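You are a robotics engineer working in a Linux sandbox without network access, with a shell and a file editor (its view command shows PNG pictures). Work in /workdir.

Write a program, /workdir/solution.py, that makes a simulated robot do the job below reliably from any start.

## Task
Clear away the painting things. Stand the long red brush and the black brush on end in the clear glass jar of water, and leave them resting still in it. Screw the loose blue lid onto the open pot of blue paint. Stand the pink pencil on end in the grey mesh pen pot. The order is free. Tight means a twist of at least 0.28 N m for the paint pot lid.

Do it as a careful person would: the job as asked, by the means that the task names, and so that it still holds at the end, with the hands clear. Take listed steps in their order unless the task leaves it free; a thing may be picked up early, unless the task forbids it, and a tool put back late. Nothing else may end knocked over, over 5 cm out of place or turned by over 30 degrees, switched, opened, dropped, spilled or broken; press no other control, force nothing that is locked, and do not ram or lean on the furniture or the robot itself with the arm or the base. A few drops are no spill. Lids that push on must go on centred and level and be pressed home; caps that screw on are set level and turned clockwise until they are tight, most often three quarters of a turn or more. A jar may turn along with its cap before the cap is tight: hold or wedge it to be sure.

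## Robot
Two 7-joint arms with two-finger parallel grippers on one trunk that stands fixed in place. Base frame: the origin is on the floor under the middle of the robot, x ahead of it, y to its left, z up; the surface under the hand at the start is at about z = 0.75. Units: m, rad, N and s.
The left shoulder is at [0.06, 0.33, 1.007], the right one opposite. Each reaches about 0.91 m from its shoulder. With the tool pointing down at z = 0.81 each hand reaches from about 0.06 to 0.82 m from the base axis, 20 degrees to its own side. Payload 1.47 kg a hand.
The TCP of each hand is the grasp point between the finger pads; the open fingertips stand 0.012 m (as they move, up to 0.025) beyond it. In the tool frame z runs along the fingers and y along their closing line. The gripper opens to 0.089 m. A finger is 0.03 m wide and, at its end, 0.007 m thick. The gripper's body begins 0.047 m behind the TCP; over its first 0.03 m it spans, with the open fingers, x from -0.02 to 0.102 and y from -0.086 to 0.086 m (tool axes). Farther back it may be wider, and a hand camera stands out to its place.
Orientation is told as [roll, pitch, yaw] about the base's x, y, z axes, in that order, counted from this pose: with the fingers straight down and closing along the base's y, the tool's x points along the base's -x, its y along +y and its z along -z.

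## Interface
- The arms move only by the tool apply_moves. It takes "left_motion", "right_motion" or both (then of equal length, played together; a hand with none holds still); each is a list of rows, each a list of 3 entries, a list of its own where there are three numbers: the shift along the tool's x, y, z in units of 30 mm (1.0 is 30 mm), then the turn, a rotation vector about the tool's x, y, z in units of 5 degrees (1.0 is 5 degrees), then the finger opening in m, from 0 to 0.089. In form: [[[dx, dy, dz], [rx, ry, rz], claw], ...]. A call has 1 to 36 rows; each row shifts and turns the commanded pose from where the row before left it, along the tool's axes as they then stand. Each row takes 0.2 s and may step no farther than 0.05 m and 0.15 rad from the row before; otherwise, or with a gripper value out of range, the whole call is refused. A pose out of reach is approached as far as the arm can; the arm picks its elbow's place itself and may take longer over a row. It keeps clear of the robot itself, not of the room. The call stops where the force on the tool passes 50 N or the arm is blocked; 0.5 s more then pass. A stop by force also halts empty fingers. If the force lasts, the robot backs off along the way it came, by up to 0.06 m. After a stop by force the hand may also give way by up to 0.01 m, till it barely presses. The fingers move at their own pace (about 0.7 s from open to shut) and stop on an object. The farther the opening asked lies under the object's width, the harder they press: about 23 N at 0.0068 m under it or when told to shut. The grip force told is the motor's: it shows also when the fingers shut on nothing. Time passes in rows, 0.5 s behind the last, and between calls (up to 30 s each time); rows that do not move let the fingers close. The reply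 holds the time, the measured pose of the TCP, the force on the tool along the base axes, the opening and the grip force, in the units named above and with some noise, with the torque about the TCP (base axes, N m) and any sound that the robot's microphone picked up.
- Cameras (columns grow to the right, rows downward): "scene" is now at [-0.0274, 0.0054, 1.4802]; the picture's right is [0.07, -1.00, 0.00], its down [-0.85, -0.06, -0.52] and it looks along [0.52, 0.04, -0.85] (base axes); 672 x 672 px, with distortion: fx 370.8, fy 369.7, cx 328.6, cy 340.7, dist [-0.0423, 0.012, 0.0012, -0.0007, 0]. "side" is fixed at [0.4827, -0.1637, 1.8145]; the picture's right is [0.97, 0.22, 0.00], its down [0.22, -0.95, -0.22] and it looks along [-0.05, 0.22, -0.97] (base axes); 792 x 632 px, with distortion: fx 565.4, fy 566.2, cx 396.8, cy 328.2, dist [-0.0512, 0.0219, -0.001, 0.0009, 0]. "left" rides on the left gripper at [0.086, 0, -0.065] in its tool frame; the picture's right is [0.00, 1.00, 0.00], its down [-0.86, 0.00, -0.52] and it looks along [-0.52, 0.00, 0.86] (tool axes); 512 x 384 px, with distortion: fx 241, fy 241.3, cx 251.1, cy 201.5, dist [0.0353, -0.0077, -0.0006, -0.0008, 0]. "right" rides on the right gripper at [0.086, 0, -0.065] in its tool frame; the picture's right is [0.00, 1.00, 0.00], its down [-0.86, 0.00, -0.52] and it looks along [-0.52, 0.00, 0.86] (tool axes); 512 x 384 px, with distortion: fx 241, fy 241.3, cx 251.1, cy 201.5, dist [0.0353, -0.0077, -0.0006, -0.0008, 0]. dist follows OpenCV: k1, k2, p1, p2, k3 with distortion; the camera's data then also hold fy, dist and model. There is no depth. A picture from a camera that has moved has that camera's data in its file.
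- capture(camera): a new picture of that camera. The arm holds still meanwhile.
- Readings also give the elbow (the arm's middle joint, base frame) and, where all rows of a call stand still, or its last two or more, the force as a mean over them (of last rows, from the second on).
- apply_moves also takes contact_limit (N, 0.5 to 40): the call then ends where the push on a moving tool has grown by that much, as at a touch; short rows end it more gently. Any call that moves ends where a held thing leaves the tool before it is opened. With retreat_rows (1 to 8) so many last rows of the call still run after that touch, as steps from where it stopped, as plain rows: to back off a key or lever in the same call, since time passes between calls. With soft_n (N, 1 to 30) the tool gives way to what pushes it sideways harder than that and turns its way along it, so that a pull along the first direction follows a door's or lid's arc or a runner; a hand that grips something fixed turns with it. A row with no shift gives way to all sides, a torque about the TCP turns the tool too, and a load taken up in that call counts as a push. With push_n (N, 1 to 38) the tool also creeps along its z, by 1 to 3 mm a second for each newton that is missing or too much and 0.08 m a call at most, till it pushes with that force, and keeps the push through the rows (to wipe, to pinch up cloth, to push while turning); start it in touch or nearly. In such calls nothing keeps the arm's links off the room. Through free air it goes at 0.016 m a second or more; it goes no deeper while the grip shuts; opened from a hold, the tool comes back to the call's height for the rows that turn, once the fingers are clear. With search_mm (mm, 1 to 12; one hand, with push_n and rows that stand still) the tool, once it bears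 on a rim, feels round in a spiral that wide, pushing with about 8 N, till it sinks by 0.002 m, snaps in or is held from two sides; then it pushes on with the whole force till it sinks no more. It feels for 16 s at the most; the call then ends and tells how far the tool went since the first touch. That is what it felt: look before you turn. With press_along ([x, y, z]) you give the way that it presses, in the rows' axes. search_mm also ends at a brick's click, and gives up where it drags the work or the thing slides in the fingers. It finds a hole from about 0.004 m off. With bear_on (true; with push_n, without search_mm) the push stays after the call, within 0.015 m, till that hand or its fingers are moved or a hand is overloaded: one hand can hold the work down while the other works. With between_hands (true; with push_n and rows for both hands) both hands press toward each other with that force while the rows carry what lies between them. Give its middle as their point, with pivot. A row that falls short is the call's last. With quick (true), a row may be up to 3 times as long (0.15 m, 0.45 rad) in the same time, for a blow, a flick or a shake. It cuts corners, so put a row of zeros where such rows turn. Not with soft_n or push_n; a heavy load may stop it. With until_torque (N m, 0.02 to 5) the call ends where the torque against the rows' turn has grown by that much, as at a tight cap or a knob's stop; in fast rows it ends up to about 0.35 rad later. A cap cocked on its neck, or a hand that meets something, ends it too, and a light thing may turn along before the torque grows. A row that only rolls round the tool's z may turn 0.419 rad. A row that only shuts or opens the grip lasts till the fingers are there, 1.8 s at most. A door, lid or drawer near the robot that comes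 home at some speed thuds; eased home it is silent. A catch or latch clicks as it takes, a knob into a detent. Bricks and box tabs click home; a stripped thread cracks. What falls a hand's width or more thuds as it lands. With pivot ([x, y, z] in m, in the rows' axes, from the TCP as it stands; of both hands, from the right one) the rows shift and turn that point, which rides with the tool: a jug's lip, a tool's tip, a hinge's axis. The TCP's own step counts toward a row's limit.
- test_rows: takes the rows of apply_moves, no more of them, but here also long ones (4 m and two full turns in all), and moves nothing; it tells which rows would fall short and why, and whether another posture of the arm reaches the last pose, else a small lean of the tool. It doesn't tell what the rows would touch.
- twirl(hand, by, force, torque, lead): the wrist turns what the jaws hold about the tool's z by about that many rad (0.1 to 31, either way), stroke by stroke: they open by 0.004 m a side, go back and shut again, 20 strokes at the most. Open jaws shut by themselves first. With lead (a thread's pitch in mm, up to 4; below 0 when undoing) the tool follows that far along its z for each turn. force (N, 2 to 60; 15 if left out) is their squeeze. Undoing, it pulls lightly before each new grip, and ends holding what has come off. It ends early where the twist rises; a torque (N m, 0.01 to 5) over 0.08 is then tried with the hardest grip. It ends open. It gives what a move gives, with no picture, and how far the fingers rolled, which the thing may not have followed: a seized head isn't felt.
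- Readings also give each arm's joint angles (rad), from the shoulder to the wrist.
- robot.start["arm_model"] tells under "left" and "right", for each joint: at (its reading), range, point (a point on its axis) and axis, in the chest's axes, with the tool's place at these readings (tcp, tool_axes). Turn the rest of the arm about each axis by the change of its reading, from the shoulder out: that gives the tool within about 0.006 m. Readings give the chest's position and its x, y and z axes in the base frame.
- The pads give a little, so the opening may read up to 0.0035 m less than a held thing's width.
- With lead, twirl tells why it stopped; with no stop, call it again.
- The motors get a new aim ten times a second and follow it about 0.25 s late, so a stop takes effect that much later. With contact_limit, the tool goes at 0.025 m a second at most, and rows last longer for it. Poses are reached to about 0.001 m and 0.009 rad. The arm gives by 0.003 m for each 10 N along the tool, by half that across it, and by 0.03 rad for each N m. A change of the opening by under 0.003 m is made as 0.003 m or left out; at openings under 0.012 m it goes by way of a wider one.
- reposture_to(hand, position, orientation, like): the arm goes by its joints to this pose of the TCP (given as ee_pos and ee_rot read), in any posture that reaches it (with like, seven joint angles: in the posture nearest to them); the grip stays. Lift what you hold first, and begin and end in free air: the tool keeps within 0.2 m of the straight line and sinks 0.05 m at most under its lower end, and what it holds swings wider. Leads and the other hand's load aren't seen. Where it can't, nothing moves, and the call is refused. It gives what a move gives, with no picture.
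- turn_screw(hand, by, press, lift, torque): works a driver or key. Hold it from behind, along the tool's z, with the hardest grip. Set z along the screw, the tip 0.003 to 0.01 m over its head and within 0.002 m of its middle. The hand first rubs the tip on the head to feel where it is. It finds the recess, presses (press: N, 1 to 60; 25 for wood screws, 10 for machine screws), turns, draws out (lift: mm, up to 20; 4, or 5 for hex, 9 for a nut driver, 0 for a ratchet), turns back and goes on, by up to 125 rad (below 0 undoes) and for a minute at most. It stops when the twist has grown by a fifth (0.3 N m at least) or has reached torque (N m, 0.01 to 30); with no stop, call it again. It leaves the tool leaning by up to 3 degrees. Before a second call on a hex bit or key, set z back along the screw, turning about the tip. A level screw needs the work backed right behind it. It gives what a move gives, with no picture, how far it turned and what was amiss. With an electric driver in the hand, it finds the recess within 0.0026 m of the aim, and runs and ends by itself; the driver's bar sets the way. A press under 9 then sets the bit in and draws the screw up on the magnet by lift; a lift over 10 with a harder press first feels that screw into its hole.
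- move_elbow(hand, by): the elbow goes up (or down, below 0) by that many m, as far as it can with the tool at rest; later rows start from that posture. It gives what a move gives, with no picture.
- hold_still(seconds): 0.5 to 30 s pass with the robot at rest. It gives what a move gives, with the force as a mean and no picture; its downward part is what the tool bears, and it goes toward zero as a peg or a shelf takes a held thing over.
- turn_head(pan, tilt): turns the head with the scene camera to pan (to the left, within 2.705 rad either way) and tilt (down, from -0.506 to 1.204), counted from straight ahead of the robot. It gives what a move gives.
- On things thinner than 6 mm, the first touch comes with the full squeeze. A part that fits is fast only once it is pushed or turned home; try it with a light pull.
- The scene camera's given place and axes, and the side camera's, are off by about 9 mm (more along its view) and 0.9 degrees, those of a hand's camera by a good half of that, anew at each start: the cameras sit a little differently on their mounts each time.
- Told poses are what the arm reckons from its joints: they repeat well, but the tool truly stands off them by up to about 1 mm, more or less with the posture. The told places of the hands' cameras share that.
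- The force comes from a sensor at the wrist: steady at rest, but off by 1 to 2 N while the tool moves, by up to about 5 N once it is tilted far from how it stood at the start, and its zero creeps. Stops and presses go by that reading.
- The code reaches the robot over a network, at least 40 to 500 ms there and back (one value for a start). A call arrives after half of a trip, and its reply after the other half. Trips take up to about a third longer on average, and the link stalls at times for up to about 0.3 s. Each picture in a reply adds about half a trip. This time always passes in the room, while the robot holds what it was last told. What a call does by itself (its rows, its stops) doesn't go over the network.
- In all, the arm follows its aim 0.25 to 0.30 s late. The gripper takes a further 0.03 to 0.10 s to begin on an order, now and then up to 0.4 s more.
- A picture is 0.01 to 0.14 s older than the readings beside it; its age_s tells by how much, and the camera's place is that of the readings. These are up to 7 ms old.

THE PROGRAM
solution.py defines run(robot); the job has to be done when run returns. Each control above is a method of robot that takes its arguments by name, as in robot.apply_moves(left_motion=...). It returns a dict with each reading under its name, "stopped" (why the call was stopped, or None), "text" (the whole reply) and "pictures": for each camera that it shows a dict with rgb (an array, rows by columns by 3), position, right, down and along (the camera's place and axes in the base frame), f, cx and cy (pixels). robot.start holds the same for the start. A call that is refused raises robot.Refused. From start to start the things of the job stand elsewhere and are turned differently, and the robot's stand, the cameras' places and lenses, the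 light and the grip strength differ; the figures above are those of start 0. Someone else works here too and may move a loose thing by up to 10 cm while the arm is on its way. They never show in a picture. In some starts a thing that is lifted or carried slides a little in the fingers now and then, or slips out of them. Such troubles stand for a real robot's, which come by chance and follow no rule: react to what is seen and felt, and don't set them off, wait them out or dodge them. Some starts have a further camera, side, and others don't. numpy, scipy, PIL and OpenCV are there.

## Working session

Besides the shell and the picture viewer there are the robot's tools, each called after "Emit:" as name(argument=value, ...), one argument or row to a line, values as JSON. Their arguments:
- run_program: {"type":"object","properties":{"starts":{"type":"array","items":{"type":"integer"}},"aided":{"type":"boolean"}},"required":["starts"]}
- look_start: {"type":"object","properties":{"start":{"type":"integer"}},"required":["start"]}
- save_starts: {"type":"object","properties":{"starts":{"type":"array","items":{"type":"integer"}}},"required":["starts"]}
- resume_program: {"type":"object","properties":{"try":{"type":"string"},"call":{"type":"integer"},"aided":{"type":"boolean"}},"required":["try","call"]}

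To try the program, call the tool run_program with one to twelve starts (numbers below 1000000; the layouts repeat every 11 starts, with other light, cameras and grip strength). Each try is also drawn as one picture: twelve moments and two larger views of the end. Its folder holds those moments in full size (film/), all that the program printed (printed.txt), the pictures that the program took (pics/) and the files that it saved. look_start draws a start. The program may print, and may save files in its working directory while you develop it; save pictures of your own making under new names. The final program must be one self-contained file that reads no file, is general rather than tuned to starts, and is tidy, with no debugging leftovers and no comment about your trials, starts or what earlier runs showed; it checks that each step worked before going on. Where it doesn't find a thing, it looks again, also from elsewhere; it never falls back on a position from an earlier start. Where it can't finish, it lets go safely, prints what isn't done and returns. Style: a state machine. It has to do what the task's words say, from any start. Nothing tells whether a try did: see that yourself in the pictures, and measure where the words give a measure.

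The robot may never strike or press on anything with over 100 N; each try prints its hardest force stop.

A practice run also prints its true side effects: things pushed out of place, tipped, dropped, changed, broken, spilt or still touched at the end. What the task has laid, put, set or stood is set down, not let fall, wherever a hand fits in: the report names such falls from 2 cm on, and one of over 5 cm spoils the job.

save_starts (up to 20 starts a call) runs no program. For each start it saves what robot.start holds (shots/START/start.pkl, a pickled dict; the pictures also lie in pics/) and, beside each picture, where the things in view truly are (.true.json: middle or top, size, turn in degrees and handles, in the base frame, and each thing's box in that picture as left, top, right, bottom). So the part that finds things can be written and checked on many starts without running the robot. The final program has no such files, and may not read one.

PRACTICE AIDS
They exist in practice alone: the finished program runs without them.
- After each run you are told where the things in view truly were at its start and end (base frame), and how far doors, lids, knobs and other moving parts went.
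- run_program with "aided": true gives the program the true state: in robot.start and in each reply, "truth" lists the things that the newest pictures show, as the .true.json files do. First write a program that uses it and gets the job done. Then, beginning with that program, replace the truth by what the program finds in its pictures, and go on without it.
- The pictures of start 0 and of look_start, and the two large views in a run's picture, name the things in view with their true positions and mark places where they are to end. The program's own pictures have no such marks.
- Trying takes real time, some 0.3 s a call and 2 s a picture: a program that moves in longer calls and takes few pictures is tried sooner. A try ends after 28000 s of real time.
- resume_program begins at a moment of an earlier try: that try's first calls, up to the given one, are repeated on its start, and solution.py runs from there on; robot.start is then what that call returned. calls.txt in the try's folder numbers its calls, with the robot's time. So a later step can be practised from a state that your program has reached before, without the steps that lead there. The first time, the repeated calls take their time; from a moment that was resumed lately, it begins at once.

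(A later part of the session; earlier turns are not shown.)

```bash
cd /workdir && cat src/50_finding.py src/60_eyes.py
```

```text
FARTHEST_MOVE = 0.13


def best(sightings):
    return max(filter(None, sightings), key=lambda seen: seen.score, default=None)


def climb(score, starts, steps, rounds):
    """Pattern search from each start (a row of numbers), in shrinking steps. Returns the scores and the rows."""
    moves = np.array(list(itertools.product(*[(0, -step, step) if step else (0,) for step in steps])))
    for k in range(rounds):
        trials = starts[:, None] + moves * 0.7 ** k
        scores = score(trials.reshape(-1, len(steps))).reshape(len(starts), -1)
        starts = trials[np.arange(len(starts)), scores.argmax(axis=1)]
    return scores.max(axis=1), starts


def best_few(scores, rows, apart, count):
    """The rows with the best scores that lie apart from each other."""
    chosen = []
    while len(chosen) < count and len(rows):
        chosen.append(rows[scores.argmax()])
        others = np.any(np.abs(rows - chosen[-1]) > apart, axis=1)
        scores, rows = scores[others], rows[others]
    return np.array(chosen)


# ------------------------------------------------------------------ finding round things

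# A face is a level disc at a height. Its near edge shows a skirt lower, and is not always a sharp one.
Face = namedtuple("Face", "colour radius height skirt sharp_all_round")
FACES = {
    "jar": Face("water", 0.0300, 0.045, 0.002, True),
    "pen pot": Face("grey", 0.0412, 0.010, 0.006, True),
    "open pot": Face("paint", 0.0239, 0.039, 0.006, False),
    "closed pot": Face("paint", 0.0238, 0.0533, 0.020, False),
    "lid": Face("paint", 0.0238, 0.0113, 0.0094, True),
}
LID_IN_FINGERS = FACES["lid"]._replace(radius=0.0236, skirt=0.011)
LID_IN_FINGERS_ON_POT = FACES["closed pot"]._replace(radius=0.0232)
SPOKES = ring(np.zeros(3), 1.0, 48)
MOUNT_SPREAD = np.array([0.002] * 3 + [0.003] * 3)
Rim = namedtuple("Rim", "offsets edges normals")
Fit = namedtuple("Fit", "score place rim")
Disc = namedtuple("Disc", "centre tilt")


def outline(view, face, centres, spokes):
    """The outline of a face round the middles of its top, and which of its points are on the near side."""
    points = centres[..., None, :] + face.radius * spokes
    near = np.sum(spokes * (view.camera.p - points), axis=-1) > 0
    return points - near[..., None] * face.skirt * UP, near


def face_contrast(view, face, centres, gap):
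    """How well the face stands out at each of the centres, measured a gap inside and outside of its outline."""
    points, _ = outline(view, face, centres, SPOKES[::2])
    pixels = view.project(points)
    step = gap / face.radius * (pixels - pixels.mean(axis=-2, keepdims=True))
    coloured, image = view.tints[face.colour]
    falls = np.tanh(sample(image, pixels - step) - sample(image, pixels + step))
    return np.mean(view.shows(points, pixels) * sample(coloured, pixels - step) * falls, axis=-1)


def find_edges(image, pixels, normals, reach):
    """The outermost steep fall of the image along each normal: where it is and how deep."""
    steps = np.arange(-reach - 2.5, reach + 2.6, 0.5)
    profile = sample(image, pixels[:, None] + steps[:, None] * normals[:, None])
    falls, steps = profile[:, :-2] - profile[:, 2:], steps[1:-1]
    inner = falls[:, 4:-4]
    steep = (inner >= 0.5 * inner.max(axis=1, keepdims=True)) & (inner >= falls[:, 3:-5])
    peaks = len(steps) - 5 - steep[:, ::-1].argmax(axis=1)
    window = np.abs(np.arange(len(steps)) - peaks[:, None]) <= 4
    weights = np.maximum(falls - 0.3 * falls[np.arange(len(falls)), peaks][:, None], 1e-9) * window
    return pixels + normals * (weights @ steps / weights.sum(axis=1))[:, None], np.sum(falls * window, axis=1) / 2


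def rim_misses(view, rim, centre):
    return np.sum((view.project(centre + rim.offsets) - rim.edges) * rim.normals, axis=1)


def fit_face(view, face, centre, free=np.eye(3)[:2], in_hand=False):
    """Fits the face's outline to the picture's edges by moving it in the free directions.

    Returns the share of the outline that fits, the middle of the face's top and the edges found."""
    coloured, image = view.tints[face.colour]
    for reach in (5, 3, 2):
        points, near = outline(view, face, centre, SPOKES)
        pixels = view.project(points)
        normals = unit(view.project(points + 0.001 * np.cross(UP, SPOKES)) - pixels)[:, ::-1] * (-1, 1)
        edges, falls = find_edges(image, pixels, normals, reach)
        if face.colour == "paint":
            edges[near], falls[near] = find_edges(view.shaded_paint, pixels[near], normals[near], reach)
        wanted = ~near | face.sharp_all_round
        shown = wanted & (view.shows(points, pixels) | in_hand)
        good = shown & (falls > (0.2 if in_hand else 0.4)) & (sample(coloured, edges - 2.5 * normals) > 0.3)
        rim = Rim((points - centre)[good], edges[good], normals[good])
        if good.sum() < 10:
            return Fit(0.0, centre, rim)
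        fit = least_squares(lambda by: rim_misses(view, rim, centre + by @ free), np.zeros(len(free)),
                            x_scale=0.001, loss="cauchy", f_scale=0.5)
        centre = centre + fit.x @ free
    fitting = np.abs(fit.fun) < (0.8 if face.colour == "paint" else 1.2)
    return Fit(fitting.sum() / max(shown.sum(), 0.85 * wanted.sum()), centre, rim)


def evenness(view, centre):
    """About 1 on the lid's plain top, much less on the open pot, whose clear neck breaks the blue."""
    blue = sample(view.tints["paint"].image, view.project(centre + np.linspace(0.013, 0.0205, 8)[:, None, None] * SPOKES))
    return np.percentile(blue.min(axis=0) / np.maximum(blue.max(axis=0), 0.05), 40)


def is_right_blue(view, name, centre):
    """Tells the lid, the open pot and the closed pot apart, by their heights and their tops."""
    height = fit_face(view, FACES[name], centre, np.eye(3)).place[2]
    if abs(height - centre[2]) > 0.003 + 0.03 * np.linalg.norm(view.camera.p - centre):
        return False
    return evenness(view, centre) < 0.85 if name == "open pot" else evenness(view, centre) > 0.66


def find_round(view, name, near=None, least=0.55):
    """The best sighting of the round thing, if need be not far from where it was, or None."""
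    face = FACES[name]
    spots = view.spots(cv2.blur(view.tints[face.colour].mask.astype(np.float32), (15, 15)) > 0.2, face.height)
    if near is not None:
        spots = spots[np.linalg.norm(spots[:, :2] - near, axis=1) < FARTHEST_MOVE]
    if not len(spots):
        return None
    spots = best_few(face_contrast(view, face, spots, 0.006), spots, 0.02, 5)
    if near is not None:
        spots = np.vstack([spots, at_height(near, face.height)])
    contrasts, spots = climb(lambda trials: face_contrast(view, face, trials, 0.003), spots, (0.003, 0.003, 0), 5)
    fits = [fit_face(view, face, spot) for spot in spots[contrasts > 0.15]]
    return best(Sighting(fit.score, fit.place[:2]) for fit in fits
                if fit.score > least and (face.colour != "paint" or is_right_blue(view, name, fit.place)))


def fit_lid(view, guess, face):
    """The middle of the lid's top and the lid's tilt, seen from close by. None if it is not near the guess."""
    starts = guess + np.array(list(itertools.product((-0.008, 0.0, 0.008), repeat=3)))
    _, starts = climb(lambda trials: face_contrast(view, face, trials, 0.003), starts, (0.002,) * 3, 4)
    starts = np.vstack([guess, best_few(face_contrast(view, face, starts, 0.0015), starts, 0.003, 3)])
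    fit = best(fit_face(view, face, start, np.eye(3), in_hand=True) for start in starts)
    if fit.score < 0.55 or np.linalg.norm(fit.place - guess) > 0.02:
        return None

    def misses(trial):
        tilted = fit.rim._replace(offsets=fit.rim.offsets @ rotation([*trial[3:], 0]).T)
        return np.append(rim_misses(view, tilted, trial[:3]), trial[3:] / rad(3))

    tilted = least_squares(misses, [*fit.place, 0, 0], x_scale=[0.001] * 3 + [0.02] * 2, loss="cauchy", f_scale=0.5).x
    return Disc(fit.place + (ROUNDS["lid"].height - FACES["lid"].height) * UP, np.linalg.norm(tilted[3:]))


def fit_mount(views, lid):
    """How the camera sits off its told place, from views of the lid. None if they do not agree."""
    rims = []
    for view in views:
        spots = view.spots(view.tints["paint"].mask, FACES["lid"].height)
        spots = spots[np.linalg.norm(spots[:, :2] - lid, axis=1) < 0.04]
        if not len(spots):
            return None
        fit = fit_face(view, FACES["lid"], best_few(face_contrast(view, FACES["lid"], spots, 0.004), spots, 0, 1)[0], np.eye(3))
        if fit.score < 0.7:
            return None
        rims.append(fit.rim)

    def misses(trial):
        for view in views:
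            view.camera = corrected(view.told, trial[:6])
        top = at_height(trial[6:], FACES["lid"].height)
        return np.concatenate([rim_misses(view, rim, top) for view, rim in zip(views, rims)] + [trial[:6] / MOUNT_SPREAD])

    fit = least_squares(misses, [0] * 6 + [*lid], x_scale=[*MOUNT_SPREAD, 0.004, 0.004], loss="soft_l1")
    return fit.x[:6] if np.std(fit.fun) < 1.0 else None
# ------------------------------------------------------------------------------ looking

SURVEY_ROUNDS = (
    ((0.55, 0.28), (0.56, 0.04), (0.56, -0.08), (0.53, -0.33)),
    ((0.47, 0.44), (0.66, 0.20), (0.45, 0.10), (0.45, -0.16), (0.66, -0.22), (0.47, -0.48)),
)
CALIBRATION_POSES = (
    (0, 0.000, 0.000, 0.155), (45, 0.055, 0.070, 0.155), (90, 0.000, 0.000, 0.270),
    (135, 0.055, -0.070, 0.155), (180, 0.000, 0.000, 0.155),
)
SAFE_HEIGHT = 0.14


class Eyes:
    """Takes pictures with the hands' cameras and keeps the scene up to date from them."""

    def __init__(self, body, scene, planner):
        self.body, self.scene, self.planner = body, scene, planner
        self.corrections = {}

    def take(self, arm):
        picture = self.body.robot.capture(camera=arm.name)["pictures"][arm.name]
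        own = place_balls(hand_balls(round(arm.opening, 3)), *arm.pose)[:-CAMERA_BALLS]
        other = self.body.other(arm)
        others = other.balls()[:None if other.load is None else -len(other.load.balls)]
        return View(picture, self.corrections.get(arm.name, np.zeros(6)), np.vstack([own, others]))

    def look_down(self, arm, spot, height=0.39):
        self.planner.park(self.body.other(arm))
        routes = [Route(0.02 * (90 - elevation), [viewpoint(at_height(spot, 0), height, rad(elevation), math.pi, roll)], None)
                  for elevation in (90, 78) for roll in around(45)]
        self.planner.begin(self.planner.plans(arm, routes), "look down at the table")
        return self.take(arm)

    def look_across(self, arm, vessel, sticks=(), across=None, keep_off=None):
        """Takes the camera to where it sees the vessel and the sticks over it from the side."""
        kind, xy = ROUNDS[vessel], self.scene.rounds[vessel]
        points = np.vstack([ring(at_height(xy, kind.height), kind.radius, 6), at_height(xy, 0.0),
                            *[stick.point(np.linspace(0.0, 0.08, 4)) for stick in sticks]])
        in_the_way = np.vstack([self.body.other(arm).balls()[:LINK_BALLS + len(hand_balls(0.0))]]
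                               + [ball_chain(at_height(place, 0.02), at_height(place, ROUNDS[name].height - 0.02),
                                             ROUNDS[name].radius, 3)
                                  for name, place in self.scene.rounds.items() if name != vessel])
        routes = []
        for distance, elevation, azimuth, roll in itertools.product((0.25, 0.32, 0.40), (38, 50), around(15), around(90)):
            pose = viewpoint(at_height(xy, kind.height), distance, rad(elevation), azimuth, roll)
            hand = place_balls(hand_balls(WIDE_OPEN), *pose)
            if self.scene.clearance(hand) < 0.03 or (keep_off is not None and gap_between(hand, keep_off) < 0.04):
                continue
            unseen = hidden(pose.world(CAMERA_PLACE), points, np.vstack([in_the_way, hand[:-CAMERA_BALLS]])).mean()
            askew = 0.0 if across is None else 1.0 - abs(heading(azimuth) @ across)
            routes.append(Route(8 * unseen + 2.5 * askew + 4 * distance + 0.015 * elevation, [pose], None))
        plans = [plan for plan in self.planner.plans(arm, routes, most=120, tries=8) if keep_off is None
                 or gap_between(self.planner.arm_balls(arm, plan.postures)[0], keep_off) > 0.04]
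        self.planner.begin(plans, f"look at the {vessel}")
        return self.take(arm)

    def calibrate(self, arm):
        """Finds how the camera sits on its mount, from pictures of the lid from several sides."""
        spots = [spot for spots in SURVEY_ROUNDS for spot in spots if spot[1] * arm.side > -0.1]
        for spot in sorted(spots, key=lambda spot: abs(spot[1])):
            lid = find_round(self.look_down(arm, spot), "lid")
            if lid:
                break
        else:
            raise Setback("the lid is nowhere to be seen")
        target, routes = at_height(lid.place, 0.0), []
        inward = unit(np.cross(UP, (arm.kinematics.shoulder - target) * (1, 1, 0)))
        for lean, first in itertools.product(np.radians([0, 18, 36]), around(15)):
            poses = []
            for turn, *offset in CALIBRATION_POSES:
                R = rotation(lean * inward) @ tool_axes(-UP, heading(first - rad(turn)))
                pose = Pose(target - R @ offset, R)
                lowest = min(z - radius for *_, z, radius in place_balls(hand_balls(WIDE_OPEN), *pose)) - TABLE
                poses.append(pose.backed(max(0.0, SAFE_HEIGHT - lowest) / math.cos(lean)))
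            routes.append(Route(2 * lean, poses, None))
        plan = self.planner.begin(self.planner.plans(arm, routes, most=72), "look at the lid")
        views = []
        for pose in plan.route.poses:
            arm.go(pose)
            views.append(self.take(arm))
        correction = fit_mount(views, lid.place)
        if correction is None:
            raise Setback("the pictures of the lid do not agree")
        self.corrections[arm.name] = correction

    def survey(self):
        """Looks the table over, from more places if a thing is missing, and sets up the scene anew."""
        views = []
        for spots in SURVEY_ROUNDS:
            views += [self.look_down(self.body.arms["left" if spot[1] > 0 else "right"], spot) for spot in spots]
            self.scene.rounds, self.scene.sticks = read_scene(views)
            if len(self.scene.sticks) == len(STICKS) and len(self.scene.rounds) + ("closed pot" in self.scene.rounds) == 4:
                break
        self.scene.clutter = Clutter(views, self.scene)

    def refresh(self, view, needed):
        """Follows the loose things in view to where they are now. The needed one must be seen."""
        for things, finder in ((self.scene.rounds, follow_round), (self.scene.sticks, follow_stick)):
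            for name, place in things.items():
                seen = finder(view, name, place, name == needed)
                if seen:
                    things[name] = seen.place
                elif name == needed:
                    raise Setback(f"the {name} is not where it was")
```

```bash
cd /workdir && cat src/70_handling.py src/75_lid.py
```

```text
# ----------------------------------------------------------------------------- handling

HOVER = 0.125


class Handling:
    """What the work on the lid and the work on the sticks have in common."""

    def __init__(self, body, scene, planner, eyes):
        self.body, self.scene, self.planner, self.eyes = body, scene, planner, eyes

    def reach_for(self, name, routes):
        """Hovers over the thing and looks, anew if it has moved. Returns the arm and its way down."""
        for _ in range(4):
            choice = routes()
            plans = [self.planner.plans(arm, choice) for arm in self.body.arms.values()]
            if not any(plans):
                return None, None
            plans = min(filter(None, plans), key=lambda found: found[0].cost)
            arm = plans[0].arm
            self.planner.park(self.body.other(arm))
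            plan = self.planner.begin(plans, f"reach the {name}")
            self.eyes.refresh(self.eyes.take(arm), name)
            for route in routes():
                distance, angle = route.poses[-1].gap(plan.route.poses[-1])
                if route.detail == plan.route.detail and route.cost < math.inf and distance < 0.02 and angle < 0.2:
                    return arm, route
        raise Setback(f"the {name} does not stay in one place")

    def lay_down(self, arm):
        """Lays what the hand holds on a free stretch of the table and goes up again."""
        load = arm.load
        height = (load.balls[:, 2] + load.balls[:, 3]).max()
        spots = [(x, y) for x in np.arange(0.40, 0.65, 0.03) for y in np.arange(-0.42, 0.43, 0.03)]
        routes = []
        for angle in around(30):
            R = tool_axes(-UP, heading(angle))
            places = np.array([at_height(spot, height) for spot in spots])
            thing, hand = place_balls(load.balls, places, R), place_balls(arm.shape(), places, R)
            gap = self.scene.clearance(hand, ("table",))
            cost = (squeeze(gap, 0.04) + squeeze(self.scene.clearance(thing, ("table",)), 0.08)
                    + 4 * np.linalg.norm(places - arm.pose.p, axis=1) + 0.3 * arm.pose.gap(Pose(places, R))[1])
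            free = (gap > 0.015) & (self.scene.clutter_gap(thing) > 0.012)
            routes += [Route(cost[i], [Pose(places[i] + HOVER * UP, R), Pose(places[i], R)], None)
                       for i in np.flatnonzero(free)]
        hover, down = self.planner.begin(self.planner.plans(arm, routes), f"lay the {load.name} down").route.poses
        self.eyes.refresh(self.eyes.take(arm), None)
        if self.scene.tightness(arm.shape(), [hover, down], 0.004, 0.004, ("table",)) == math.inf:
            raise Setback("the free place is taken")
        if not arm.feel(down.shifted(-0.03 * UP), step=0.005):
            raise Setback(f"the {load.name} does not meet the table")
        arm.release(arm.opening + 0.014)
        arm.go(hover)
        arm.set_fingers(WIDE_OPEN)

    def withdraw(self, arm):
        """Takes a low hand up to free air, backwards first if that is the freer way."""
        start = arm.pose
        rise = max(0.0, TABLE + 0.22 - start.p[2]) * UP
        if arm.load is None:
            arm.set_fingers(max(arm.claw, arm.opening + 0.012 * arm.holds()))
            ways = [[start.backed(by), start.backed(by).shifted(rise)] for by in (0.0, 0.04, 0.08)]
        else:
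            ways = [[start.shifted(rise + 0.04 * UP * (abs(start.R[2, 2]) < 0.9))]]

        def room(way):
            path = subdivide([start] + way, 0.01, 0.1)
            balls = place_balls(arm.shape(), np.array([a.p for a in path]), start.R)
            gaps = np.minimum(self.scene.clearance(balls), gap_between(balls, self.body.other(arm).balls()))
            return np.minimum(gaps - 0.01, 0.0).sum()

        if rise.any():
            arm.move(*max(ways, key=room), step=0.01, contact_limit=10)
        if arm.load is None:
            arm.set_fingers(WIDE_OPEN)


LID = ROUNDS["lid"]
LID_OPENING, LID_SQUEEZE = 0.062, 0.03
LID_IN_HAND = 0.0115
LID_TOP_ON_RIM = 0.062
LID_TOP_SEATED = 0.057
LID_TOP_SCREWED = 0.054
MOST_TURN = rad(450)
TIGHT_AIM = 0.45
TIGHT_ENOUGH = 0.38
Stroke = namedtuple("Stroke", "heading first last")


class LidWork(Handling):
    """Puts the lid on the paint pot and screws it tight."""

    def _grip_lid(self, name, ways):
        """Grips the lid from above. Each of the ways begins with a pose over it and the grasp."""
        def routes():
            return [Route(self.scene.tightness(hand_balls(LID_OPENING), way, 0.003, 0.02, ("table", name)), way, k)
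                    for k, way in enumerate(ways())]

        arm, route = self.reach_for(name, routes)
        if arm is None:
            raise Setback(f"no hand gets at the {name}")
        hover, grasp = route.poses[:2]
        arm.set_fingers(LID_OPENING)
        arm.go(hover, grasp.shifted(0.022 * UP))
        arm.go(grasp, step=0.005, contact_limit=4)
        if abs(arm.set_fingers(LID_SQUEEZE) - 2 * LID.radius) > 0.003:
            raise Setback("the fingers did not close on the lid")
        return arm, route.poses

    def take(self):
        def ways():
            for angle in around(15):
                grasp = Pose(at_height(self.scene.rounds["lid"], LID.height + LID_IN_HAND), tool_axes(-UP, heading(angle)))
                yield [grasp.shifted(0.1 * UP), grasp]

        arm, (hover, _) = self._grip_lid("lid", ways)
        self._note_lid(arm, arm.pose.local(at_height(self.scene.rounds.pop("lid"), LID.height)))
        arm.go(hover)
        return arm

    @staticmethod
    def _note_lid(arm, top):
        arm.load = Load("lid", top, np.column_stack([ring(top + (0, 0, 0.006), 0.018, 12), np.full(12, 0.006)]))

    def _see_held_lid(self, arm, view):
        """The middle of the lid's top in the base frame, if the lid still lies well in the fingers."""
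        disc = fit_lid(view, arm.pose.world(arm.load.place)) if arm.holds() else None
        if disc is None:
            raise Setback("the lid is no longer in the hand")
        top = arm.pose.local(disc.centre)
        self._note_lid(arm, top)
        if disc.tilt > rad(4) or abs(top[0]) > 0.008 or abs(top[2] - LID_IN_HAND) > 0.006:
            raise Setback("the lid has slid in the fingers")
        return disc.centre

    def seat(self, arm):
        """Sets the lid level onto the pot's neck. Returns how far the wrist may turn from there."""
        route = self._plan_over_pot(arm)
        for attempt in range(8):
            hover, view = route.poses[0], self.eyes.take(arm)
            top = self._see_held_lid(arm, view)
            self.eyes.refresh(view, "open pot")
            over_rim = at_height(self.scene.rounds["open pot"], LID_TOP_ON_RIM + 0.004)
            if np.linalg.norm((over_rim - top)[:2]) > 0.015:
                route = self._plan_over_pot(arm)
                continue
            arm.settle(Pose(arm.pose.p + over_rim - top, hover.R))
            if arm.feel(arm.aim.shifted(-0.016 * UP), step=0.001, force=3.0):
                if self._is_seated(arm):
                    return route.detail
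                if attempt >= 2:
                    arm.move(arm.aim, arm.aim, arm.aim, push_n=8, search_mm=4)
                    if self._is_seated(arm):
                        return route.detail
            arm.go(Pose(at_height(arm.pose.p, hover.p[2] - TABLE), hover.R))
        raise Setback("the lid does not go onto the pot")

    def _plan_over_pot(self, arm):
        """Goes over the pot, turned so that the wrist has room for a long turn of the lid."""
        place, routes = at_height(self.scene.rounds["open pot"], LID_TOP_SCREWED + LID_IN_HAND), []
        for angle, turn in itertools.product(around(10), np.radians([200, 100, 40])):
            seated = Pose(place, tool_axes(-UP, heading(angle)))
            way = [seated.shifted(0.055 * UP)] + [seated.turned(-part * UP, place) for part in np.linspace(0, turn, 5)]
            cost = self.scene.tightness(hand_balls(LID_OPENING), way, 0.003, 0.015, ("open pot",))
            routes.append(Route(cost - turn, way, turn))
        return self.planner.begin(self.planner.plans(arm, routes), "get the lid over the pot").route

    def _is_seated(self, arm):
        height = self._see_held_lid(arm, self.eyes.take(arm))[2] - TABLE
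        return LID_TOP_SCREWED - 0.002 < height < (LID_TOP_ON_RIM + LID_TOP_SEATED) / 2

    def start_thread(self, arm, turn):
        """Turns the lid most of the way down, pressing so that the table holds the pot back."""
        axis, start = arm.pose.world(arm.load.place), arm.aim
        turning = [start.turned(-part * UP, axis) for part in np.linspace(0, turn, 26)]
        arm.move(*[start] * 4, *turning, turn=0.15, push_n=12)
        self.scene.rounds.pop("open pot")
        self.scene.rounds["closed pot"] = arm.pose.world(arm.load.place)[:2]
        arm.release(LID_OPENING)
        arm.go(arm.aim.shifted(0.06 * UP))
        arm.set_fingers(WIDE_OPEN)
        self._check_lid(arm, LID_TOP_SEATED + 0.002)

    def _check_lid(self, arm, highest):
        """Makes sure that the lid sits level on the pot and no higher than it should."""
        disc = fit_lid(self.eyes.take(arm), at_height(self.scene.rounds["closed pot"], LID_TOP_SCREWED))
        if disc is None or disc.tilt > rad(5) or not LID_TOP_SCREWED - 0.003 < disc.centre[2] - TABLE < highest:
            raise Setback("the lid does not sit right on the pot")
        self.scene.rounds["closed pot"] = disc.centre[:2]

    def _holding_route(self, pot, angle):
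        """The hand that holds the pot comes in low along the heading, its camera on top."""
        u, pitch = heading(angle), rad(25)
        low, past = 0.003 + FINGER_HALF_WIDTH * math.cos(pitch), 0.010 - FINGER_HALF_WIDTH * math.sin(pitch)
        hold = Pose(at_height(pot, low) + past * u, tool_axes(math.cos(pitch) * u - math.sin(pitch) * UP, UP))
        hold = hold.backed(fingertip(0.052))
        before = hold.shifted(0.03 * UP - 0.06 * u)
        way = [before.shifted(0.12 * UP), before, hold]
        return Route(self.scene.tightness(hand_balls(0.07), way, 0.004, 0.02, ("table", "closed pot")), way, angle)

    def _turning_route(self, pot, stroke):
        """The hand that turns the lid leans away from the other one and swings round the pot's axis."""
        u, lean, axis = heading(stroke.heading), rad(22), at_height(pot, 0.044)
        grip = Pose(axis, tool_axes(-math.sin(lean) * u - math.cos(lean) * UP, u)).backed(fingertip(0.047))
        first, last = grip.turned(stroke.first * UP, axis), grip.turned(stroke.last * UP, axis)
        way = [first.backed(0.1).shifted(0.04 * u), first.backed(0.03), first, last, last.backed(0.09)]
        cost = self.scene.tightness(hand_balls(LID_OPENING), way, 0.004, 0.02, ("closed pot",))
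        return Route(cost - 2 * (stroke.first - stroke.last), way, stroke)

    def _tightening_plans(self, pot):
        """Pairs of plans, for the holding arm and the turning arm, the best first."""
        holding = [self._holding_route(pot, angle) for angle in around(10)]
        turning = [self._turning_route(pot, Stroke(route.detail, rad(first), rad(last)))
                   for route in holding if route.cost < math.inf for first, last in ((17, -17), (17, -1), (1, -17))]
        pairs = []
        for holder in self.body.arms.values():
            turner = self.body.other(holder)
            holds = {plan.route.detail: plan for plan in self.planner.plans(holder, holding, tries=24)}
            wanted = [route for route in turning if route.detail.heading in holds]
            for turn in self.planner.plans(turner, wanted, most=120, tries=20):
                hold = holds[turn.route.detail.heading]
                links = self.planner.arm_balls(turner, turn.postures)[:, :LINK_BALLS].reshape(-1, 4)
                gap = gap_between(self.planner.arm_balls(holder, hold.postures), links).min()
                if gap > 0.03:
                    pairs.append((hold.cost + turn.cost + squeeze(gap, 0.08), hold, turn))
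        return [pair[1:] for pair in sorted(pairs, key=lambda pair: pair[0])]

    def roomy_place(self):
        """The nearest place to which the pot can go straight and where both hands get at it."""
        pot, kind = self.scene.rounds["closed pot"], ROUNDS["closed pot"]
        for distance in (0.03, 0.06, 0.09, 0.12):
            found = []
            for angle in around(30):
                place = pot + distance * heading(angle)[:2]
                path = np.array(ball_chain(at_height(pot, 0.02), at_height(place, 0.02), kind.radius, 8))
                if self.scene.clearance(path, ("table", "closed pot")) > 0.008 and self.scene.clutter_gap(path[-1:]) > 0:
                    found += [(hold.cost + turn.cost, angle) for hold, turn in self._tightening_plans(place)[:1]]
            if found:
                return pot + distance * heading(min(found)[1])[:2]
        raise Setback("there is no room for two hands at the paint pot")

    def move_pot(self, place):
        """Takes the closed pot by its lid and moves it, barely off the table, to the place."""
        def ways():
            for angle in around(15):
                start, end = (Pose(at_height(xy, LID_TOP_SCREWED + LID_IN_HAND), tool_axes(-UP, heading(angle)))
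                              for xy in (self.scene.rounds["closed pot"], place))
                yield [start.shifted(0.07 * UP), start, end, end.shifted(0.06 * UP)]

        arm, (_, _, end, away) = self._grip_lid("closed pot", ways)
        arm.go(arm.aim.shifted(0.004 * UP), end.shifted(0.004 * UP), step=0.006)
        arm.feel(end.shifted(-0.01 * UP))
        self.scene.rounds["closed pot"] = place
        arm.release(LID_OPENING)
        arm.go(away)
        arm.set_fingers(WIDE_OPEN)
        self._check_lid(arm, LID_TOP_SEATED + 0.002)

    def tighten(self):
        """Holds the pot with one hand and turns the lid with the other. Returns the twist, or None without room."""
        planned = self.scene.rounds["closed pot"]
        for hold, turn in self._tightening_plans(planned)[:5]:
            holder, turner = hold.arm, turn.arm
            self.planner.park(holder)
            if (self.planner.travel(turn) and turner.reaches(*turn.route.poses[1:])
                    and self.planner.travel(hold) and holder.reaches(*hold.route.poses[1:])):
                break
        else:
            return None
        turner.set_fingers(LID_OPENING)
        holder.set_fingers(0.07)
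        self.eyes.refresh(self.eyes.take(turner), "closed pot")
        pot = self.scene.rounds["closed pot"]
        holding, turning = self._holding_route(pot, hold.route.detail), self._turning_route(pot, turn.route.detail)
        if np.linalg.norm(pot - planned) > 0.015 or holding.cost + turning.cost == math.inf:
            raise Setback("the paint pot has been moved")
        holder.go(*holding.poses[:2])
        holder.go(holding.poses[2], step=0.01, contact_limit=4)
        if abs(holder.set_fingers(0.035) - 0.051) > 0.004:
            raise Setback("the fingers did not close on the paint pot")
        self.eyes.refresh(self.eyes.take(turner), "closed pot")
        twist = self._turn_till_tight(holder, turner, self._turning_route(self.scene.rounds["closed pot"], turning.detail))
        turner.go(turner.aim.backed(0.09))
        holder.set_fingers(0.07)
        holder.go(*holding.poses[1::-1])
        for arm in (holder, turner):
            arm.set_fingers(WIDE_OPEN)
        self._check_lid(turner, LID_TOP_SCREWED + 0.002)
        return twist

    def _turn_till_tight(self, holder, turner, route):
        near, first = route.poses[1:3]
        axis, stroke = at_height(self.scene.rounds["closed pot"], 0.0), route.detail.first - route.detail.last
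        turner.go(near)
        for _ in range(int(MOST_TURN / stroke)):
            turner.go(first, step=0.01, contact_limit=6)
            unloaded = turner.twist_about(axis) - holder.twist_about(axis)
            if abs(turner.set_fingers(LID_SQUEEZE) - 2 * LID.radius) > 0.003:
                raise Setback("the fingers did not close on the lid")
            turned = twist = most = 0.0
            while turned < stroke and twist < TIGHT_AIM:
                turned = min(stroke, turned + rad(6 if twist < 0.2 else 3))
                turner.go(first.turned(-turned * UP, axis))
                twist = (turner.twist_about(axis) - holder.twist_about(axis) - unloaded) / 2
                most = max(most, twist)
            turner.set_fingers(LID_OPENING)
            if most > TIGHT_ENOUGH:
                return most
            turner.go(turner.aim.backed(0.015), first.backed(0.015))
        raise Setback("the lid turns on and on without getting tight")
```

```bash
cd /workdir && cat src/80_sticks.py src/90_machine.py
```

```text
STICK_OPENING = 0.02
Stance = namedtuple("Stance", "azimuth aside roll")


class StickWork(Handling):
    """Picks the pencil and the brushes off the table and stands them in their vessels."""

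    def _grasp_routes(self, name, grips, either_way):
        stick, routes = self.scene.sticks[name], []
        for (rank, grip), flipped in itertools.product(enumerate(grips), (False, True)[:1 + either_way]):
            way = stick.reversed() if flipped else stick
            grasp = Pose(at_height(way.point(grip), fingertip(0.012) + 0.0006), tool_axes(-UP, way.direction))
            poses = [grasp.shifted(0.15 * UP + 0.02 * way.direction), grasp.shifted(0.11 * UP), grasp]
            cost = self.scene.tightness(hand_balls(STICK_OPENING), poses, 0.003, 0.015, ("table", name))
            routes.append(Route(cost + 0.2 * rank, poses, (grip, flipped)))
        return routes

    def take(self, name):
        """Picks the stick up by its handle. Returns the arm, or None if no hand gets at the handle."""
        return self._pick(name, lambda: self._grasp_routes(name, STICKS[name].grips, name == "pencil"))

    def shift(self, name):
        """Moves the stick, held wherever there is room, to where its handle can be taken."""
        length = STICKS[name].length
        grips = sorted(np.arange(0.02, length - 0.015, 0.015), key=lambda grip: abs(grip - length / 2))
        arm = self._pick(name, lambda: self._grasp_routes(name, grips, True))
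        if arm is None:
            raise Setback(f"no hand gets at the {name}")
        self.lay_down(arm)

    def _pick(self, name, routes):
        arm, route = self.reach_for(name, routes)
        if arm is None:
            return None
        _, above, grasp = route.poses
        arm.set_fingers(STICK_OPENING)
        arm.go(above, grasp.shifted(0.014 * UP))
        touched = arm.feel(grasp.shifted(-0.005 * UP), step=0.0015)
        if not touched or arm.pose.p[2] > grasp.p[2] + 0.003:
            raise Setback(f"the fingers do not reach the table beside the {name}")
        arm.go(Pose(arm.pose.p + 0.0006 * UP, grasp.R))
        if not 0.004 < arm.set_fingers(0.0) < 2 * STICKS[name].radius + 0.003:
            raise Setback(f"the fingers did not close on the {name}")
        stick = self.scene.sticks.pop(name)
        stick = stick.reversed() if route.detail[1] else stick
        self._note_stick(arm, name, Stick(*(arm.pose.local(stick) * (1, 0, 1))))
        arm.go(above)
        self.eyes.take(arm)
        return arm

    @staticmethod
    def _note_stick(arm, name, held):
        arm.load = Load(name, held, held.balls(STICKS[name].radius))

    def _standing_route(self, arm, stance):
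        """Foot first through the vessel's mouth, down to a lean against the rim, and away."""
        held, kind = arm.load.place, STICKS[arm.load.name]
        vessel, xy = ROUNDS[kind.vessel], self.scene.rounds[kind.vessel]
        u, side = heading(stance.azimuth), stance.aside * heading(stance.azimuth + math.pi / 2)
        reach = math.sqrt((vessel.bore - kind.radius - 0.004) ** 2 - stance.aside ** 2)
        foot = at_height(xy, vessel.floor + 0.002) + side - 0.45 * reach * u
        lean = unit(at_height(xy, vessel.height) + side + reach * u - foot)
        R = rotation(stance.roll * lean) @ tool_axes(np.cross(lean, np.cross(u, lean)), lean)
        R = R @ tool_axes(np.cross(held.direction, (0, 1, 0)), held.direction).T
        feet = [at_height(xy, vessel.height + 0.025) + side, at_height(xy, vessel.height - 0.015) + side, foot]
        inward = [Pose(place - R @ held.foot, R) for place in feet]
        outward = [inward[-1].backed(0.045), inward[-1].backed(0.055).shifted(0.09 * UP)]
        cost = abs(stance.roll) + 25 * abs(stance.aside)
        cost += self.scene.tightness(arm.load.balls, inward, 0.002, 0.009, ("table", kind.vessel))
        if cost < math.inf:
            cost += self.scene.tightness(hand_balls(0.024), inward + outward, 0.004, 0.025)
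        return Route(cost, inward + outward, stance)

    def stand(self, arm):
        """Stands the held stick in its vessel while the other hand's camera watches."""
        name, watcher = arm.load.name, self.body.other(arm)
        vessel = STICKS[name].vessel
        stances = [Stance(*values) for values in itertools.product(
            around(20), (0.0, -0.008, 0.008, -0.014, 0.014), np.radians([0, -25, 25, -50, 50]))]
        for _ in range(4):
            self.planner.park(watcher)
            routes = [self._standing_route(arm, stance) for stance in stances]
            plan = self.planner.begin(self.planner.plans(arm, routes, most=150, tries=8), f"the {vessel}")
            keep_off = self.planner.arm_balls(arm, plan.postures).reshape(-1, 4)
            view = self.eyes.look_across(watcher, vessel, [Stick(*arm.pose.world(arm.load.place))],
                                         arm.pose.R[:, 1], keep_off)
            route = self._line_up(arm, plan.route, view)
            if route and self._insert(arm, route):
                break
        else:
            raise Setback(f"the {name} does not go into the {vessel}")
        self.scene.sticks[name] = Stick(*arm.pose.world(arm.load.place))
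        arm.release(0.024)
        arm.go(route.poses[3], step=0.015)
        arm.go(route.poses[4])
        arm.set_fingers(WIDE_OPEN)
        return watcher

    def _line_up(self, arm, planned, view):
        """Corrects the route till the picture shows the foot over the mouth. None if it needs a new plan."""
        name = arm.load.name
        for _ in range(3):
            seen = find_held(view, name, arm.pose, arm.load.place) if arm.holds() else None
            if seen is None:
                raise Setback(f"the {name} is not to be seen in the hand")
            self._note_stick(arm, name, seen.place)
            self.eyes.refresh(view, STICKS[name].vessel)
            route = self._standing_route(arm, planned.detail)
            distance, angle = route.poses[0].gap(planned.poses[0])
            if route.cost == math.inf or distance > 0.025 or angle > 0.2 or not arm.reaches(*route.poses):
                return None
            correction = np.linalg.norm(route.poses[0].world(seen.place.foot) - arm.pose.world(seen.place.foot))
            arm.go(route.poses[0])
            if correction < 0.008:
                return route
            view = self.eyes.take(self.body.other(arm))
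        return None

    def _insert(self, arm, route):
        """Lowers the stick till its foot stands. Takes it out again if it is not in the vessel."""
        over, mouth, down = route.poses[:3]
        vessel = STICKS[arm.load.name].vessel
        planned = self.scene.rounds[vessel]
        touched = arm.feel(mouth, down.shifted(0.008 * UP), step=0.005) or arm.feel(down.shifted(-0.014 * UP))
        if not arm.holds():
            raise Setback(f"the {arm.load.name} has slipped out of the fingers")
        seen = follow_round(self.eyes.take(self.body.other(arm)), vessel, planned, True)
        if touched and arm.pose.p[2] < down.p[2] + 0.012 and seen and np.linalg.norm(seen.place - planned) < 0.008:
            self.scene.rounds[vessel] = seen.place
            return True
        arm.go(*[pose for pose in (mouth, over) if pose.p[2] > arm.pose.p[2]], step=0.015)
        return False

    def check(self, watcher, name):
        """Makes sure that the stick stands in its vessel and has come to rest."""
        vessel, before = STICKS[name].vessel, None
        for _ in range(5):
            self.body.rest(1.5)
            view = self.eyes.take(watcher)
            seen = find_standing(view, name, self.scene.rounds[vessel])
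            if seen is None:
                break
            self.scene.sticks[name] = seen.place
            if before and np.linalg.norm(seen.place.top - before.place.top) < 0.003:
                return
            before = seen
        raise Setback(f"the {name} is not seen to rest in the {vessel}")


# ------------------------------------------------------------------------ state machine

JOBS = {
    "lid": "screw the lid tight onto the paint pot",
    "pencil": "stand the pencil in the pen pot",
    "black brush": "stand the black brush in the jar",
    "red brush": "stand the red brush in the jar",
}
MOST_ATTEMPTS = 6
MOST_SETBACKS = 24
State = enum.Enum("State", "CALIBRATE SURVEY CHOOSE TAKE_LID SEAT_LID START_THREAD TIGHTEN SHIFT_POT RETURN_POT "
                           "TAKE_STICK SHIFT_STICK STAND_STICK CHECK_STICK RECOVER FINISH DONE")


class ClearAway:
    """The job as a state machine. Each state is a method that returns the next state."""

    def __init__(self, robot):
        self.robot, self.body, self.scene = robot, Body(robot), Scene()
        self.planner = Planner(self.body, self.scene)
        self.eyes = Eyes(self.body, self.scene, self.planner)
        parts = self.body, self.scene, self.planner, self.eyes
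        self.lid, self.sticks = LidWork(*parts), StickWork(*parts)
        self.done, self.attempts, self.setbacks = set(), Counter(), 0
        self.job = self.arm = self.pot_home = self.free_turn = None

    def run(self):
        state = State.CALIBRATE
        while state is not State.DONE:
            try:
                state = getattr(self, state.name.lower())()
            except (Setback, self.robot.Refused) as trouble:
                print(f"{state.name}: {trouble}")
                self.setbacks += 1
                if state is State.FINISH:
                    break
                state = State.RECOVER if self.setbacks < MOST_SETBACKS else State.FINISH
        for job, words in JOBS.items():
            print("done:" if job in self.done else "NOT DONE:", words)

    def calibrate(self):
        for arm in self.body.arms.values():
            if arm.name not in self.eyes.corrections and self.attempts[arm.name] < 3:
                self.attempts[arm.name] += 1
                self.eyes.calibrate(arm)
        return State.SURVEY

    def survey(self):
        self.eyes.survey()
        for name in STICKS:
            standing = name in self.scene.sticks and self.scene.sticks[name].stands
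            (self.done.add if standing else self.done.discard)(name)
        return State.CHOOSE

    def choose(self):
        rounds, sticks = self.scene.rounds, self.scene.sticks
        left = [job for job in JOBS if job not in self.done and self.attempts[job] < MOST_ATTEMPTS]
        if "lid" not in left and "closed pot" in rounds and self.pot_home is not None and self.attempts["pot"] < 3:
            return State.RETURN_POT
        if not left:
            return State.FINISH
        self.job = min(left, key=lambda job: self.attempts[job] // 3)
        self.attempts[self.job] += 1
        if self.job == "lid" and "closed pot" in rounds:
            return State.TIGHTEN
        if self.job == "lid" and "lid" in rounds and "open pot" in rounds:
            return State.TAKE_LID
        if self.job in sticks and STICKS[self.job].vessel in rounds:
            return State.TAKE_STICK
        raise Setback(f"did not find what it takes to {JOBS[self.job]}")

    def take_lid(self):
        self.arm = self.lid.take()
        return State.SEAT_LID

    def seat_lid(self):
        self.free_turn = self.lid.seat(self.arm)
        return State.START_THREAD

    def start_thread(self):
        self.lid.start_thread(self.arm, self.free_turn)
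        return State.TIGHTEN

    def tighten(self):
        twist = self.lid.tighten()
        if twist is None:
            return State.SHIFT_POT
        print(f"the lid is tight at a twist of {twist:.2f} N m")
        self.done.add("lid")
        return State.CHOOSE

    def shift_pot(self):
        if self.pot_home is None:
            self.pot_home = self.scene.rounds["closed pot"]
        self.lid.move_pot(self.lid.roomy_place())
        return State.CHOOSE

    def return_pot(self):
        self.attempts["pot"] += 1
        self.lid.move_pot(self.pot_home)
        self.pot_home = None
        return State.CHOOSE

    def take_stick(self):
        self.arm = self.sticks.take(self.job)
        return State.STAND_STICK if self.arm else State.SHIFT_STICK

    def shift_stick(self):
        self.sticks.shift(self.job)
        return State.SURVEY

    def stand_stick(self):
        self.arm = self.sticks.stand(self.arm)
        return State.CHECK_STICK

    def check_stick(self):
        self.sticks.check(self.arm, self.job)
        self.done.add(self.job)
        return State.CHOOSE

    def recover(self):
        """Gets both hands up and empty, so that the table can be looked over afresh."""
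        arms = sorted(self.body.arms.values(), key=lambda arm: -arm.pose.p[2])
        for arm in arms:
            arm.aim = arm.pose
            if not arm.holds():
                arm.load = None
            self.sticks.withdraw(arm)
        for arm in arms:
            if arm.load:
                self.planner.park(self.body.other(arm))
                self.sticks.lay_down(arm)
        return State.CALIBRATE

    def finish(self):
        self.recover()
        for arm in self.body.arms.values():
            self.planner.park(arm)
        return State.DONE


def run(robot):
    ClearAway(robot).run()
```

```bash
cd /workdir && cat exp/trace.py exp/stub.py dev.py data.py mont.py; ls v runs; cat v/t_mount.py
```

```text
# ---- dev: logging and saving of views
import pickle, time, builtins, traceback
np.set_printoptions(precision=4, suppress=True, linewidth=160)
NAMES={'art brush':'red brush','paste brush':'black brush','coloured pencil':'pencil','rinsing jar':'jar','pen pot':'pen pot','paint pot':'pot','paint pot lid':'lid'}
LOG=open('log.txt','w'); DEV={'n':0,'state':'','body':None}
def log(*a): print('%6.1f'%DEV['body'].readings['time'],*a,file=LOG,flush=True)
def truths(rep):
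    return {NAMES[t['name']]:t for t in rep.get('truth',[]) if t['name'] in NAMES and not (t['name']=='coloured pencil' and t['centre'][0]>0.85)}
class Tap:
    def __init__(s,r): s.r=r; s.last=None; s.calls=0
    def __getattr__(s,k):
        v=getattr(s.r,k)
        if k in('start','Refused'): return v
        def f(**kw):
            s.calls+=1
            try: rep=v(**kw)
            except s.r.Refused as e: log('   refused',k,str(e)[:200]); raise
            if k=='capture': s.last=rep
            if rep.get('stopped') and 'as much as was asked' not in rep['stopped']: log('   stopped',k,s.calls,rep['stopped'][:160])
            if k=='test_rows' and 'fall short' in rep['text']: log('   short',rep['text'][:200])
            for l in rep.get('text','').split('\n'):
                if 'sound' in l.lower() or 'heard' in l.lower(): log('   sound',s.calls,l[:160])
            return rep
        return f
_take=Eyes.take
def take(self,arm):
    v=_take(self,arm); rep=self.body.robot.last; v.truth=truths(rep); v.n=DEV['n']; DEV['n']+=1
    caller=traceback.extract_stack(limit=2)[0].name
    d=dict(picture=rep['pictures'][arm.name],truth=v.truth,all=rep.get('truth'),hand=arm.name,state=DEV['state'],caller=caller,balls=v.robot_balls,correction=self.corrections.get(arm.name),
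        arms={a.name:dict(p=a.pose.p,R=a.pose.R,opening=a.opening,load=a.load and (a.load.name,np.array(a.load.place))) for a in self.body.arms.values()},
        rounds=dict(self.scene.rounds),sticks={k:np.array(s) for k,s in self.scene.sticks.items()},job=DEV.get('job'))
    pickle.dump(d,open('v%03d.pkl'%v.n,'wb')); log('   view',v.n,arm.name,caller,'call',self.body.robot.calls)
    return v
Eyes.take=take
def wrap_state(name):
    f=getattr(ClearAway,name)
    def g(self):
        DEV['state']=name; DEV['job']=self.job; log(name.upper(),self.job,'call',self.robot.calls,'cpu %.0f'%time.process_time())
        try: return f(self)
        except Exception as e: log('!!',repr(e)); raise
    setattr(ClearAway,name,g)
for s in State:
    if s.name!='DONE': wrap_state(s.name.lower())
_begin=Planner.begin
def begin(self,plans,what):
    try: p=_begin(self,plans,what)
    except Setback:
        log('   noplan',what,len(plans),[round(float(self.room(q.arm,q.postures[:1])[0]),3) for q in plans[:6]],plans and self.room(plans[0].arm,plans[0].arm.posture[None])); raise
    if not what.startswith(('park','look down')): log('   plan',what,p.arm.name,'n',len(plans),'rank',[id(q) for q in plans].index(id(p)),'cost %.2f route %.2f'%(p.cost,p.route.cost),np.array(p.route.detail) if p.route.detail is not None else '')
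    return p
Planner.begin=begin
def run(robot):
    m=ClearAway(Tap(robot)); DEV['body']=m.body; DEV['m']=m; m.run(); log('END cpu %.0f'%time.process_time())

# ---- dev: perception by truth
Disc=namedtuple('Disc','centre tilt')
def true_round(view,name):
    T=view.truth; on='lid' in T and 'pot' in T and np.hypot(*(np.array(T['lid']['centre'])-T['pot']['centre'])[:2])<0.005 and T['lid']['centre'][2]<0.8035
    t=T.get({'open pot':'pot','closed pot':'pot'}.get(name,name))
    if name=='closed pot' and t is None and 'lid' in T and T['lid']['centre'][2]>0.79: t=T['lid']; on=True
    if t is None or (name=='lid' and t['centre'][2]>0.77) or (name=='open pot' and on) or (name=='closed pot' and not on): return None
    return Sighting(1,np.array(t['centre'][:2]))
def true_stick(view,name):
    t=view.truth.get(name)
    if t is None: return None
    e=rad(t.get('tilt',0)); d=(heading(rad(t['yaw']))*math.cos(e)-UP*math.sin(abs(e)))*STICKS[name].length/2; c=np.array(t['centre'])
    return Stick(c+d,c-d)
def find_round(view,name): return true_round(view,name)
def follow_round(view,name,place,needed): return true_round(view,name)
def follow_stick(view,name,place,needed):
    s=true_stick(view,name)
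    if s and s.middle[2]<0.76: return Sighting(1,Stick(at_height(s.foot,STICKS[name].radius),at_height(s.top,STICKS[name].radius)))
def find_standing(view,name,xy):
    s=true_stick(view,name)
    if s and s.stands and s.middle[2]<0.87:
        if name=='pencil':
            o=Stick(s.middle+(s.foot-s.middle)*[-1,-1,1],s.middle+(s.top-s.middle)*[-1,-1,1])
            s=min((s,o),key=lambda k:np.linalg.norm(k.foot[:2]-xy))
        return Sighting(1,s)
def find_held(view,name,pose,guess):
    t=view.truth.get(name); log('      held',name,t and (pose.local(t['centre']),t['yaw'],t.get('tilt')),'guess',guess.middle)
    if t is None: return Sighting(1,guess)
    s=true_stick(view,name); o=Stick(s.middle+(s.foot-s.middle)*[-1,-1,1],s.middle+(s.top-s.middle)*[-1,-1,1])
    s=min((Stick(*(pose.local(k)*(1,0,1))) for k in (s,o)),key=lambda k:np.linalg.norm(k.foot-guess.foot))
    return Sighting(1,s)
def fit_lid(view,guess):
    t=view.truth.get('lid'); log('      lid',t and (t['centre'],t['yaw'],t.get('tilt')),'pot',view.truth.get('pot',{}).get('centre'),'guess',guess)
    return t and Disc(np.array(t['centre'])+UP*0.006,rad(t.get('tilt',0)))
def fit_mount(views,xy): return np.zeros(6)
def read_scene(views):
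    rounds,sticks={},{}
    for v in views:
        for n in ROUNDS:
            s=true_round(v,n)
            if s: rounds[n]=s.place
    if 'closed pot' in rounds: rounds.pop('open pot',None)
    for v in views:
        for n in STICKS:
            s=follow_stick(v,n,None,True) or (STICKS[n].vessel in rounds and find_standing(v,n,rounds[STICKS[n].vessel]))
            if s: sticks[n]=s.place
    return rounds,sticks
class Clutter:
    def __init__(s,views,scene): pass
    def distance(s,p): return np.maximum(0,np.minimum(np.minimum(0.76-p[...,0],p[...,0]-0.36),0.45-abs(p[...,1])))+0*p[...,0]+0.02*(p[...,2]>0.76)
import glob,pickle,os,sys,time
for f in sorted(glob.glob('/workdir/src/*.py')): exec(compile(open(f).read(),f,'exec'))
from data import load
from mont import mont
np.set_printoptions(precision=4, suppress=True, linewidth=160)
CORR=pickle.load(open('/workdir/corr.pkl','rb')) if os.path.exists('/workdir/corr.pkl') else {}
def mk(v,corr=True):
    c=CORR.get((v['id'].split('/')[0],v['hand']),v.get('correction')) if corr else None
    w=View(v['picture'],np.zeros(6) if c is None else c,v['balls']); w.truth=v['truth']; w.rgb=v['picture']['rgb']; return w
def grey(a,lo,hi): return np.repeat((np.clip((a-lo)/(hi-lo),0,1)*255).astype(np.uint8)[...,None],3,2)
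def draw(img,px,col=(0,255,0),s=1):
    for p in np.reshape(px,(-1,2)): cv2.circle(img,(int(round((p[0]+.5)*s-.5)),int(round((p[1]+.5)*s-.5))),1,col,-1)
def crop(w,centre,half,s,pts=(),img=None):
    c=np.round(w.project(np.array(centre))).astype(int); im=np.pad(w.rgb if img is None else img,((400,400),(400,400),(0,0)))
    c=np.clip(c,-200,[700,580])
    im=cv2.resize(im[c[1]+400-half:c[1]+400+half,c[0]+400-half:c[0]+400+half],None,fx=s,fy=s,interpolation=cv2.INTER_CUBIC)
    for px,col in pts: draw(im,px-c+half,col,s)
    return im
import glob,pickle,numpy as np
def load(pattern='runs/014_*',caller=None,job=None,state=None):
    out=[]
    for f in sorted(glob.glob(pattern+'/v*.pkl')):
        v=pickle.load(open(f,'rb')); v['file']=f; v['id']=f.split('/')[1].replace('_start','s')+'/'+f[-7:-4]
        if (caller is None or v['caller'] in caller.split()) and (job is None or v['job']==job) and (state is None or v['state']==state): out.append(v)
    return out
import sys
from PIL import Image, ImageDraw
def mont(files,out,cols=3,scale=1.0,crop=None,labels=None):
    ims=[]
    for f in files:
        im=Image.open(f).convert('RGB') if isinstance(f,str) else Image.fromarray(f)
        if crop: im=im.crop(crop)
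        if scale!=1: im=im.resize((int(im.width*scale),int(im.height*scale)),Image.LANCZOS)
        ims.append(im)
    w=max(i.width for i in ims);h=max(i.height for i in ims)
    rows=(len(ims)+cols-1)//cols
    M=Image.new('RGB',(w*cols,h*rows))
    for k,i in enumerate(ims):
        M.paste(i,((k%cols)*w,(k//cols)*h))
        t=labels[k] if labels else (files[k][-40:] if isinstance(files[k],str) else str(k))
        ImageDraw.Draw(M).text(((k%cols)*w+3,(k//cols)*h+3),t,fill=(255,255,0))
    M.save(out)
if __name__=='__main__':
    mont(sys.argv[4:],sys.argv[1],int(sys.argv[2]),float(sys.argv[3]))
runs:
002_start0
003_start0
004_start0
005_start0
005_start1
005_start2
006_start0
007_start1
008_start1
009_start1
010_start1
011_start1
012_start2
012_start7
013_start7
014_start11
014_start12
014_start14
014_start15
014_start16
014_start17
014_start18
014_start19
014_start20
014_start21

v:
a.png
b.png
m1.py
m2.py
m3.py
t_mount.py
t_round.py
t_seat.py
import sys; sys.path.insert(0,'/workdir')
from dev import *
import dev
from collections import defaultdict
V=load(sys.argv[1],state='calibrate'); G=defaultdict(list)
for v in V: G[v['id'].split('/')[0],v['hand']].append(v)
out=dict(CORR); A=[]
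for key,vs in G.items():
    W=[mk(v,False) for v in vs]; lid=find_round(W[-6],'lid'); c=fit_mount(W[-5:],lid.place); out[key]=c
    T=vs[-1]['truth']['lid']['centre']; e=np.mean([find_round(w,'lid').place for w in W[-5:]],0)-T[:2]
    A.append(np.r_[c[:3]*1e3,np.degrees(c[3:]),e*1e3])
    if len(sys.argv)>2: print(key,round(lid.score,2),np.round(A[-1],1))
print(np.mean(A,0),np.std(A,0)); pickle.dump(out,open('corr.pkl','wb'))
```

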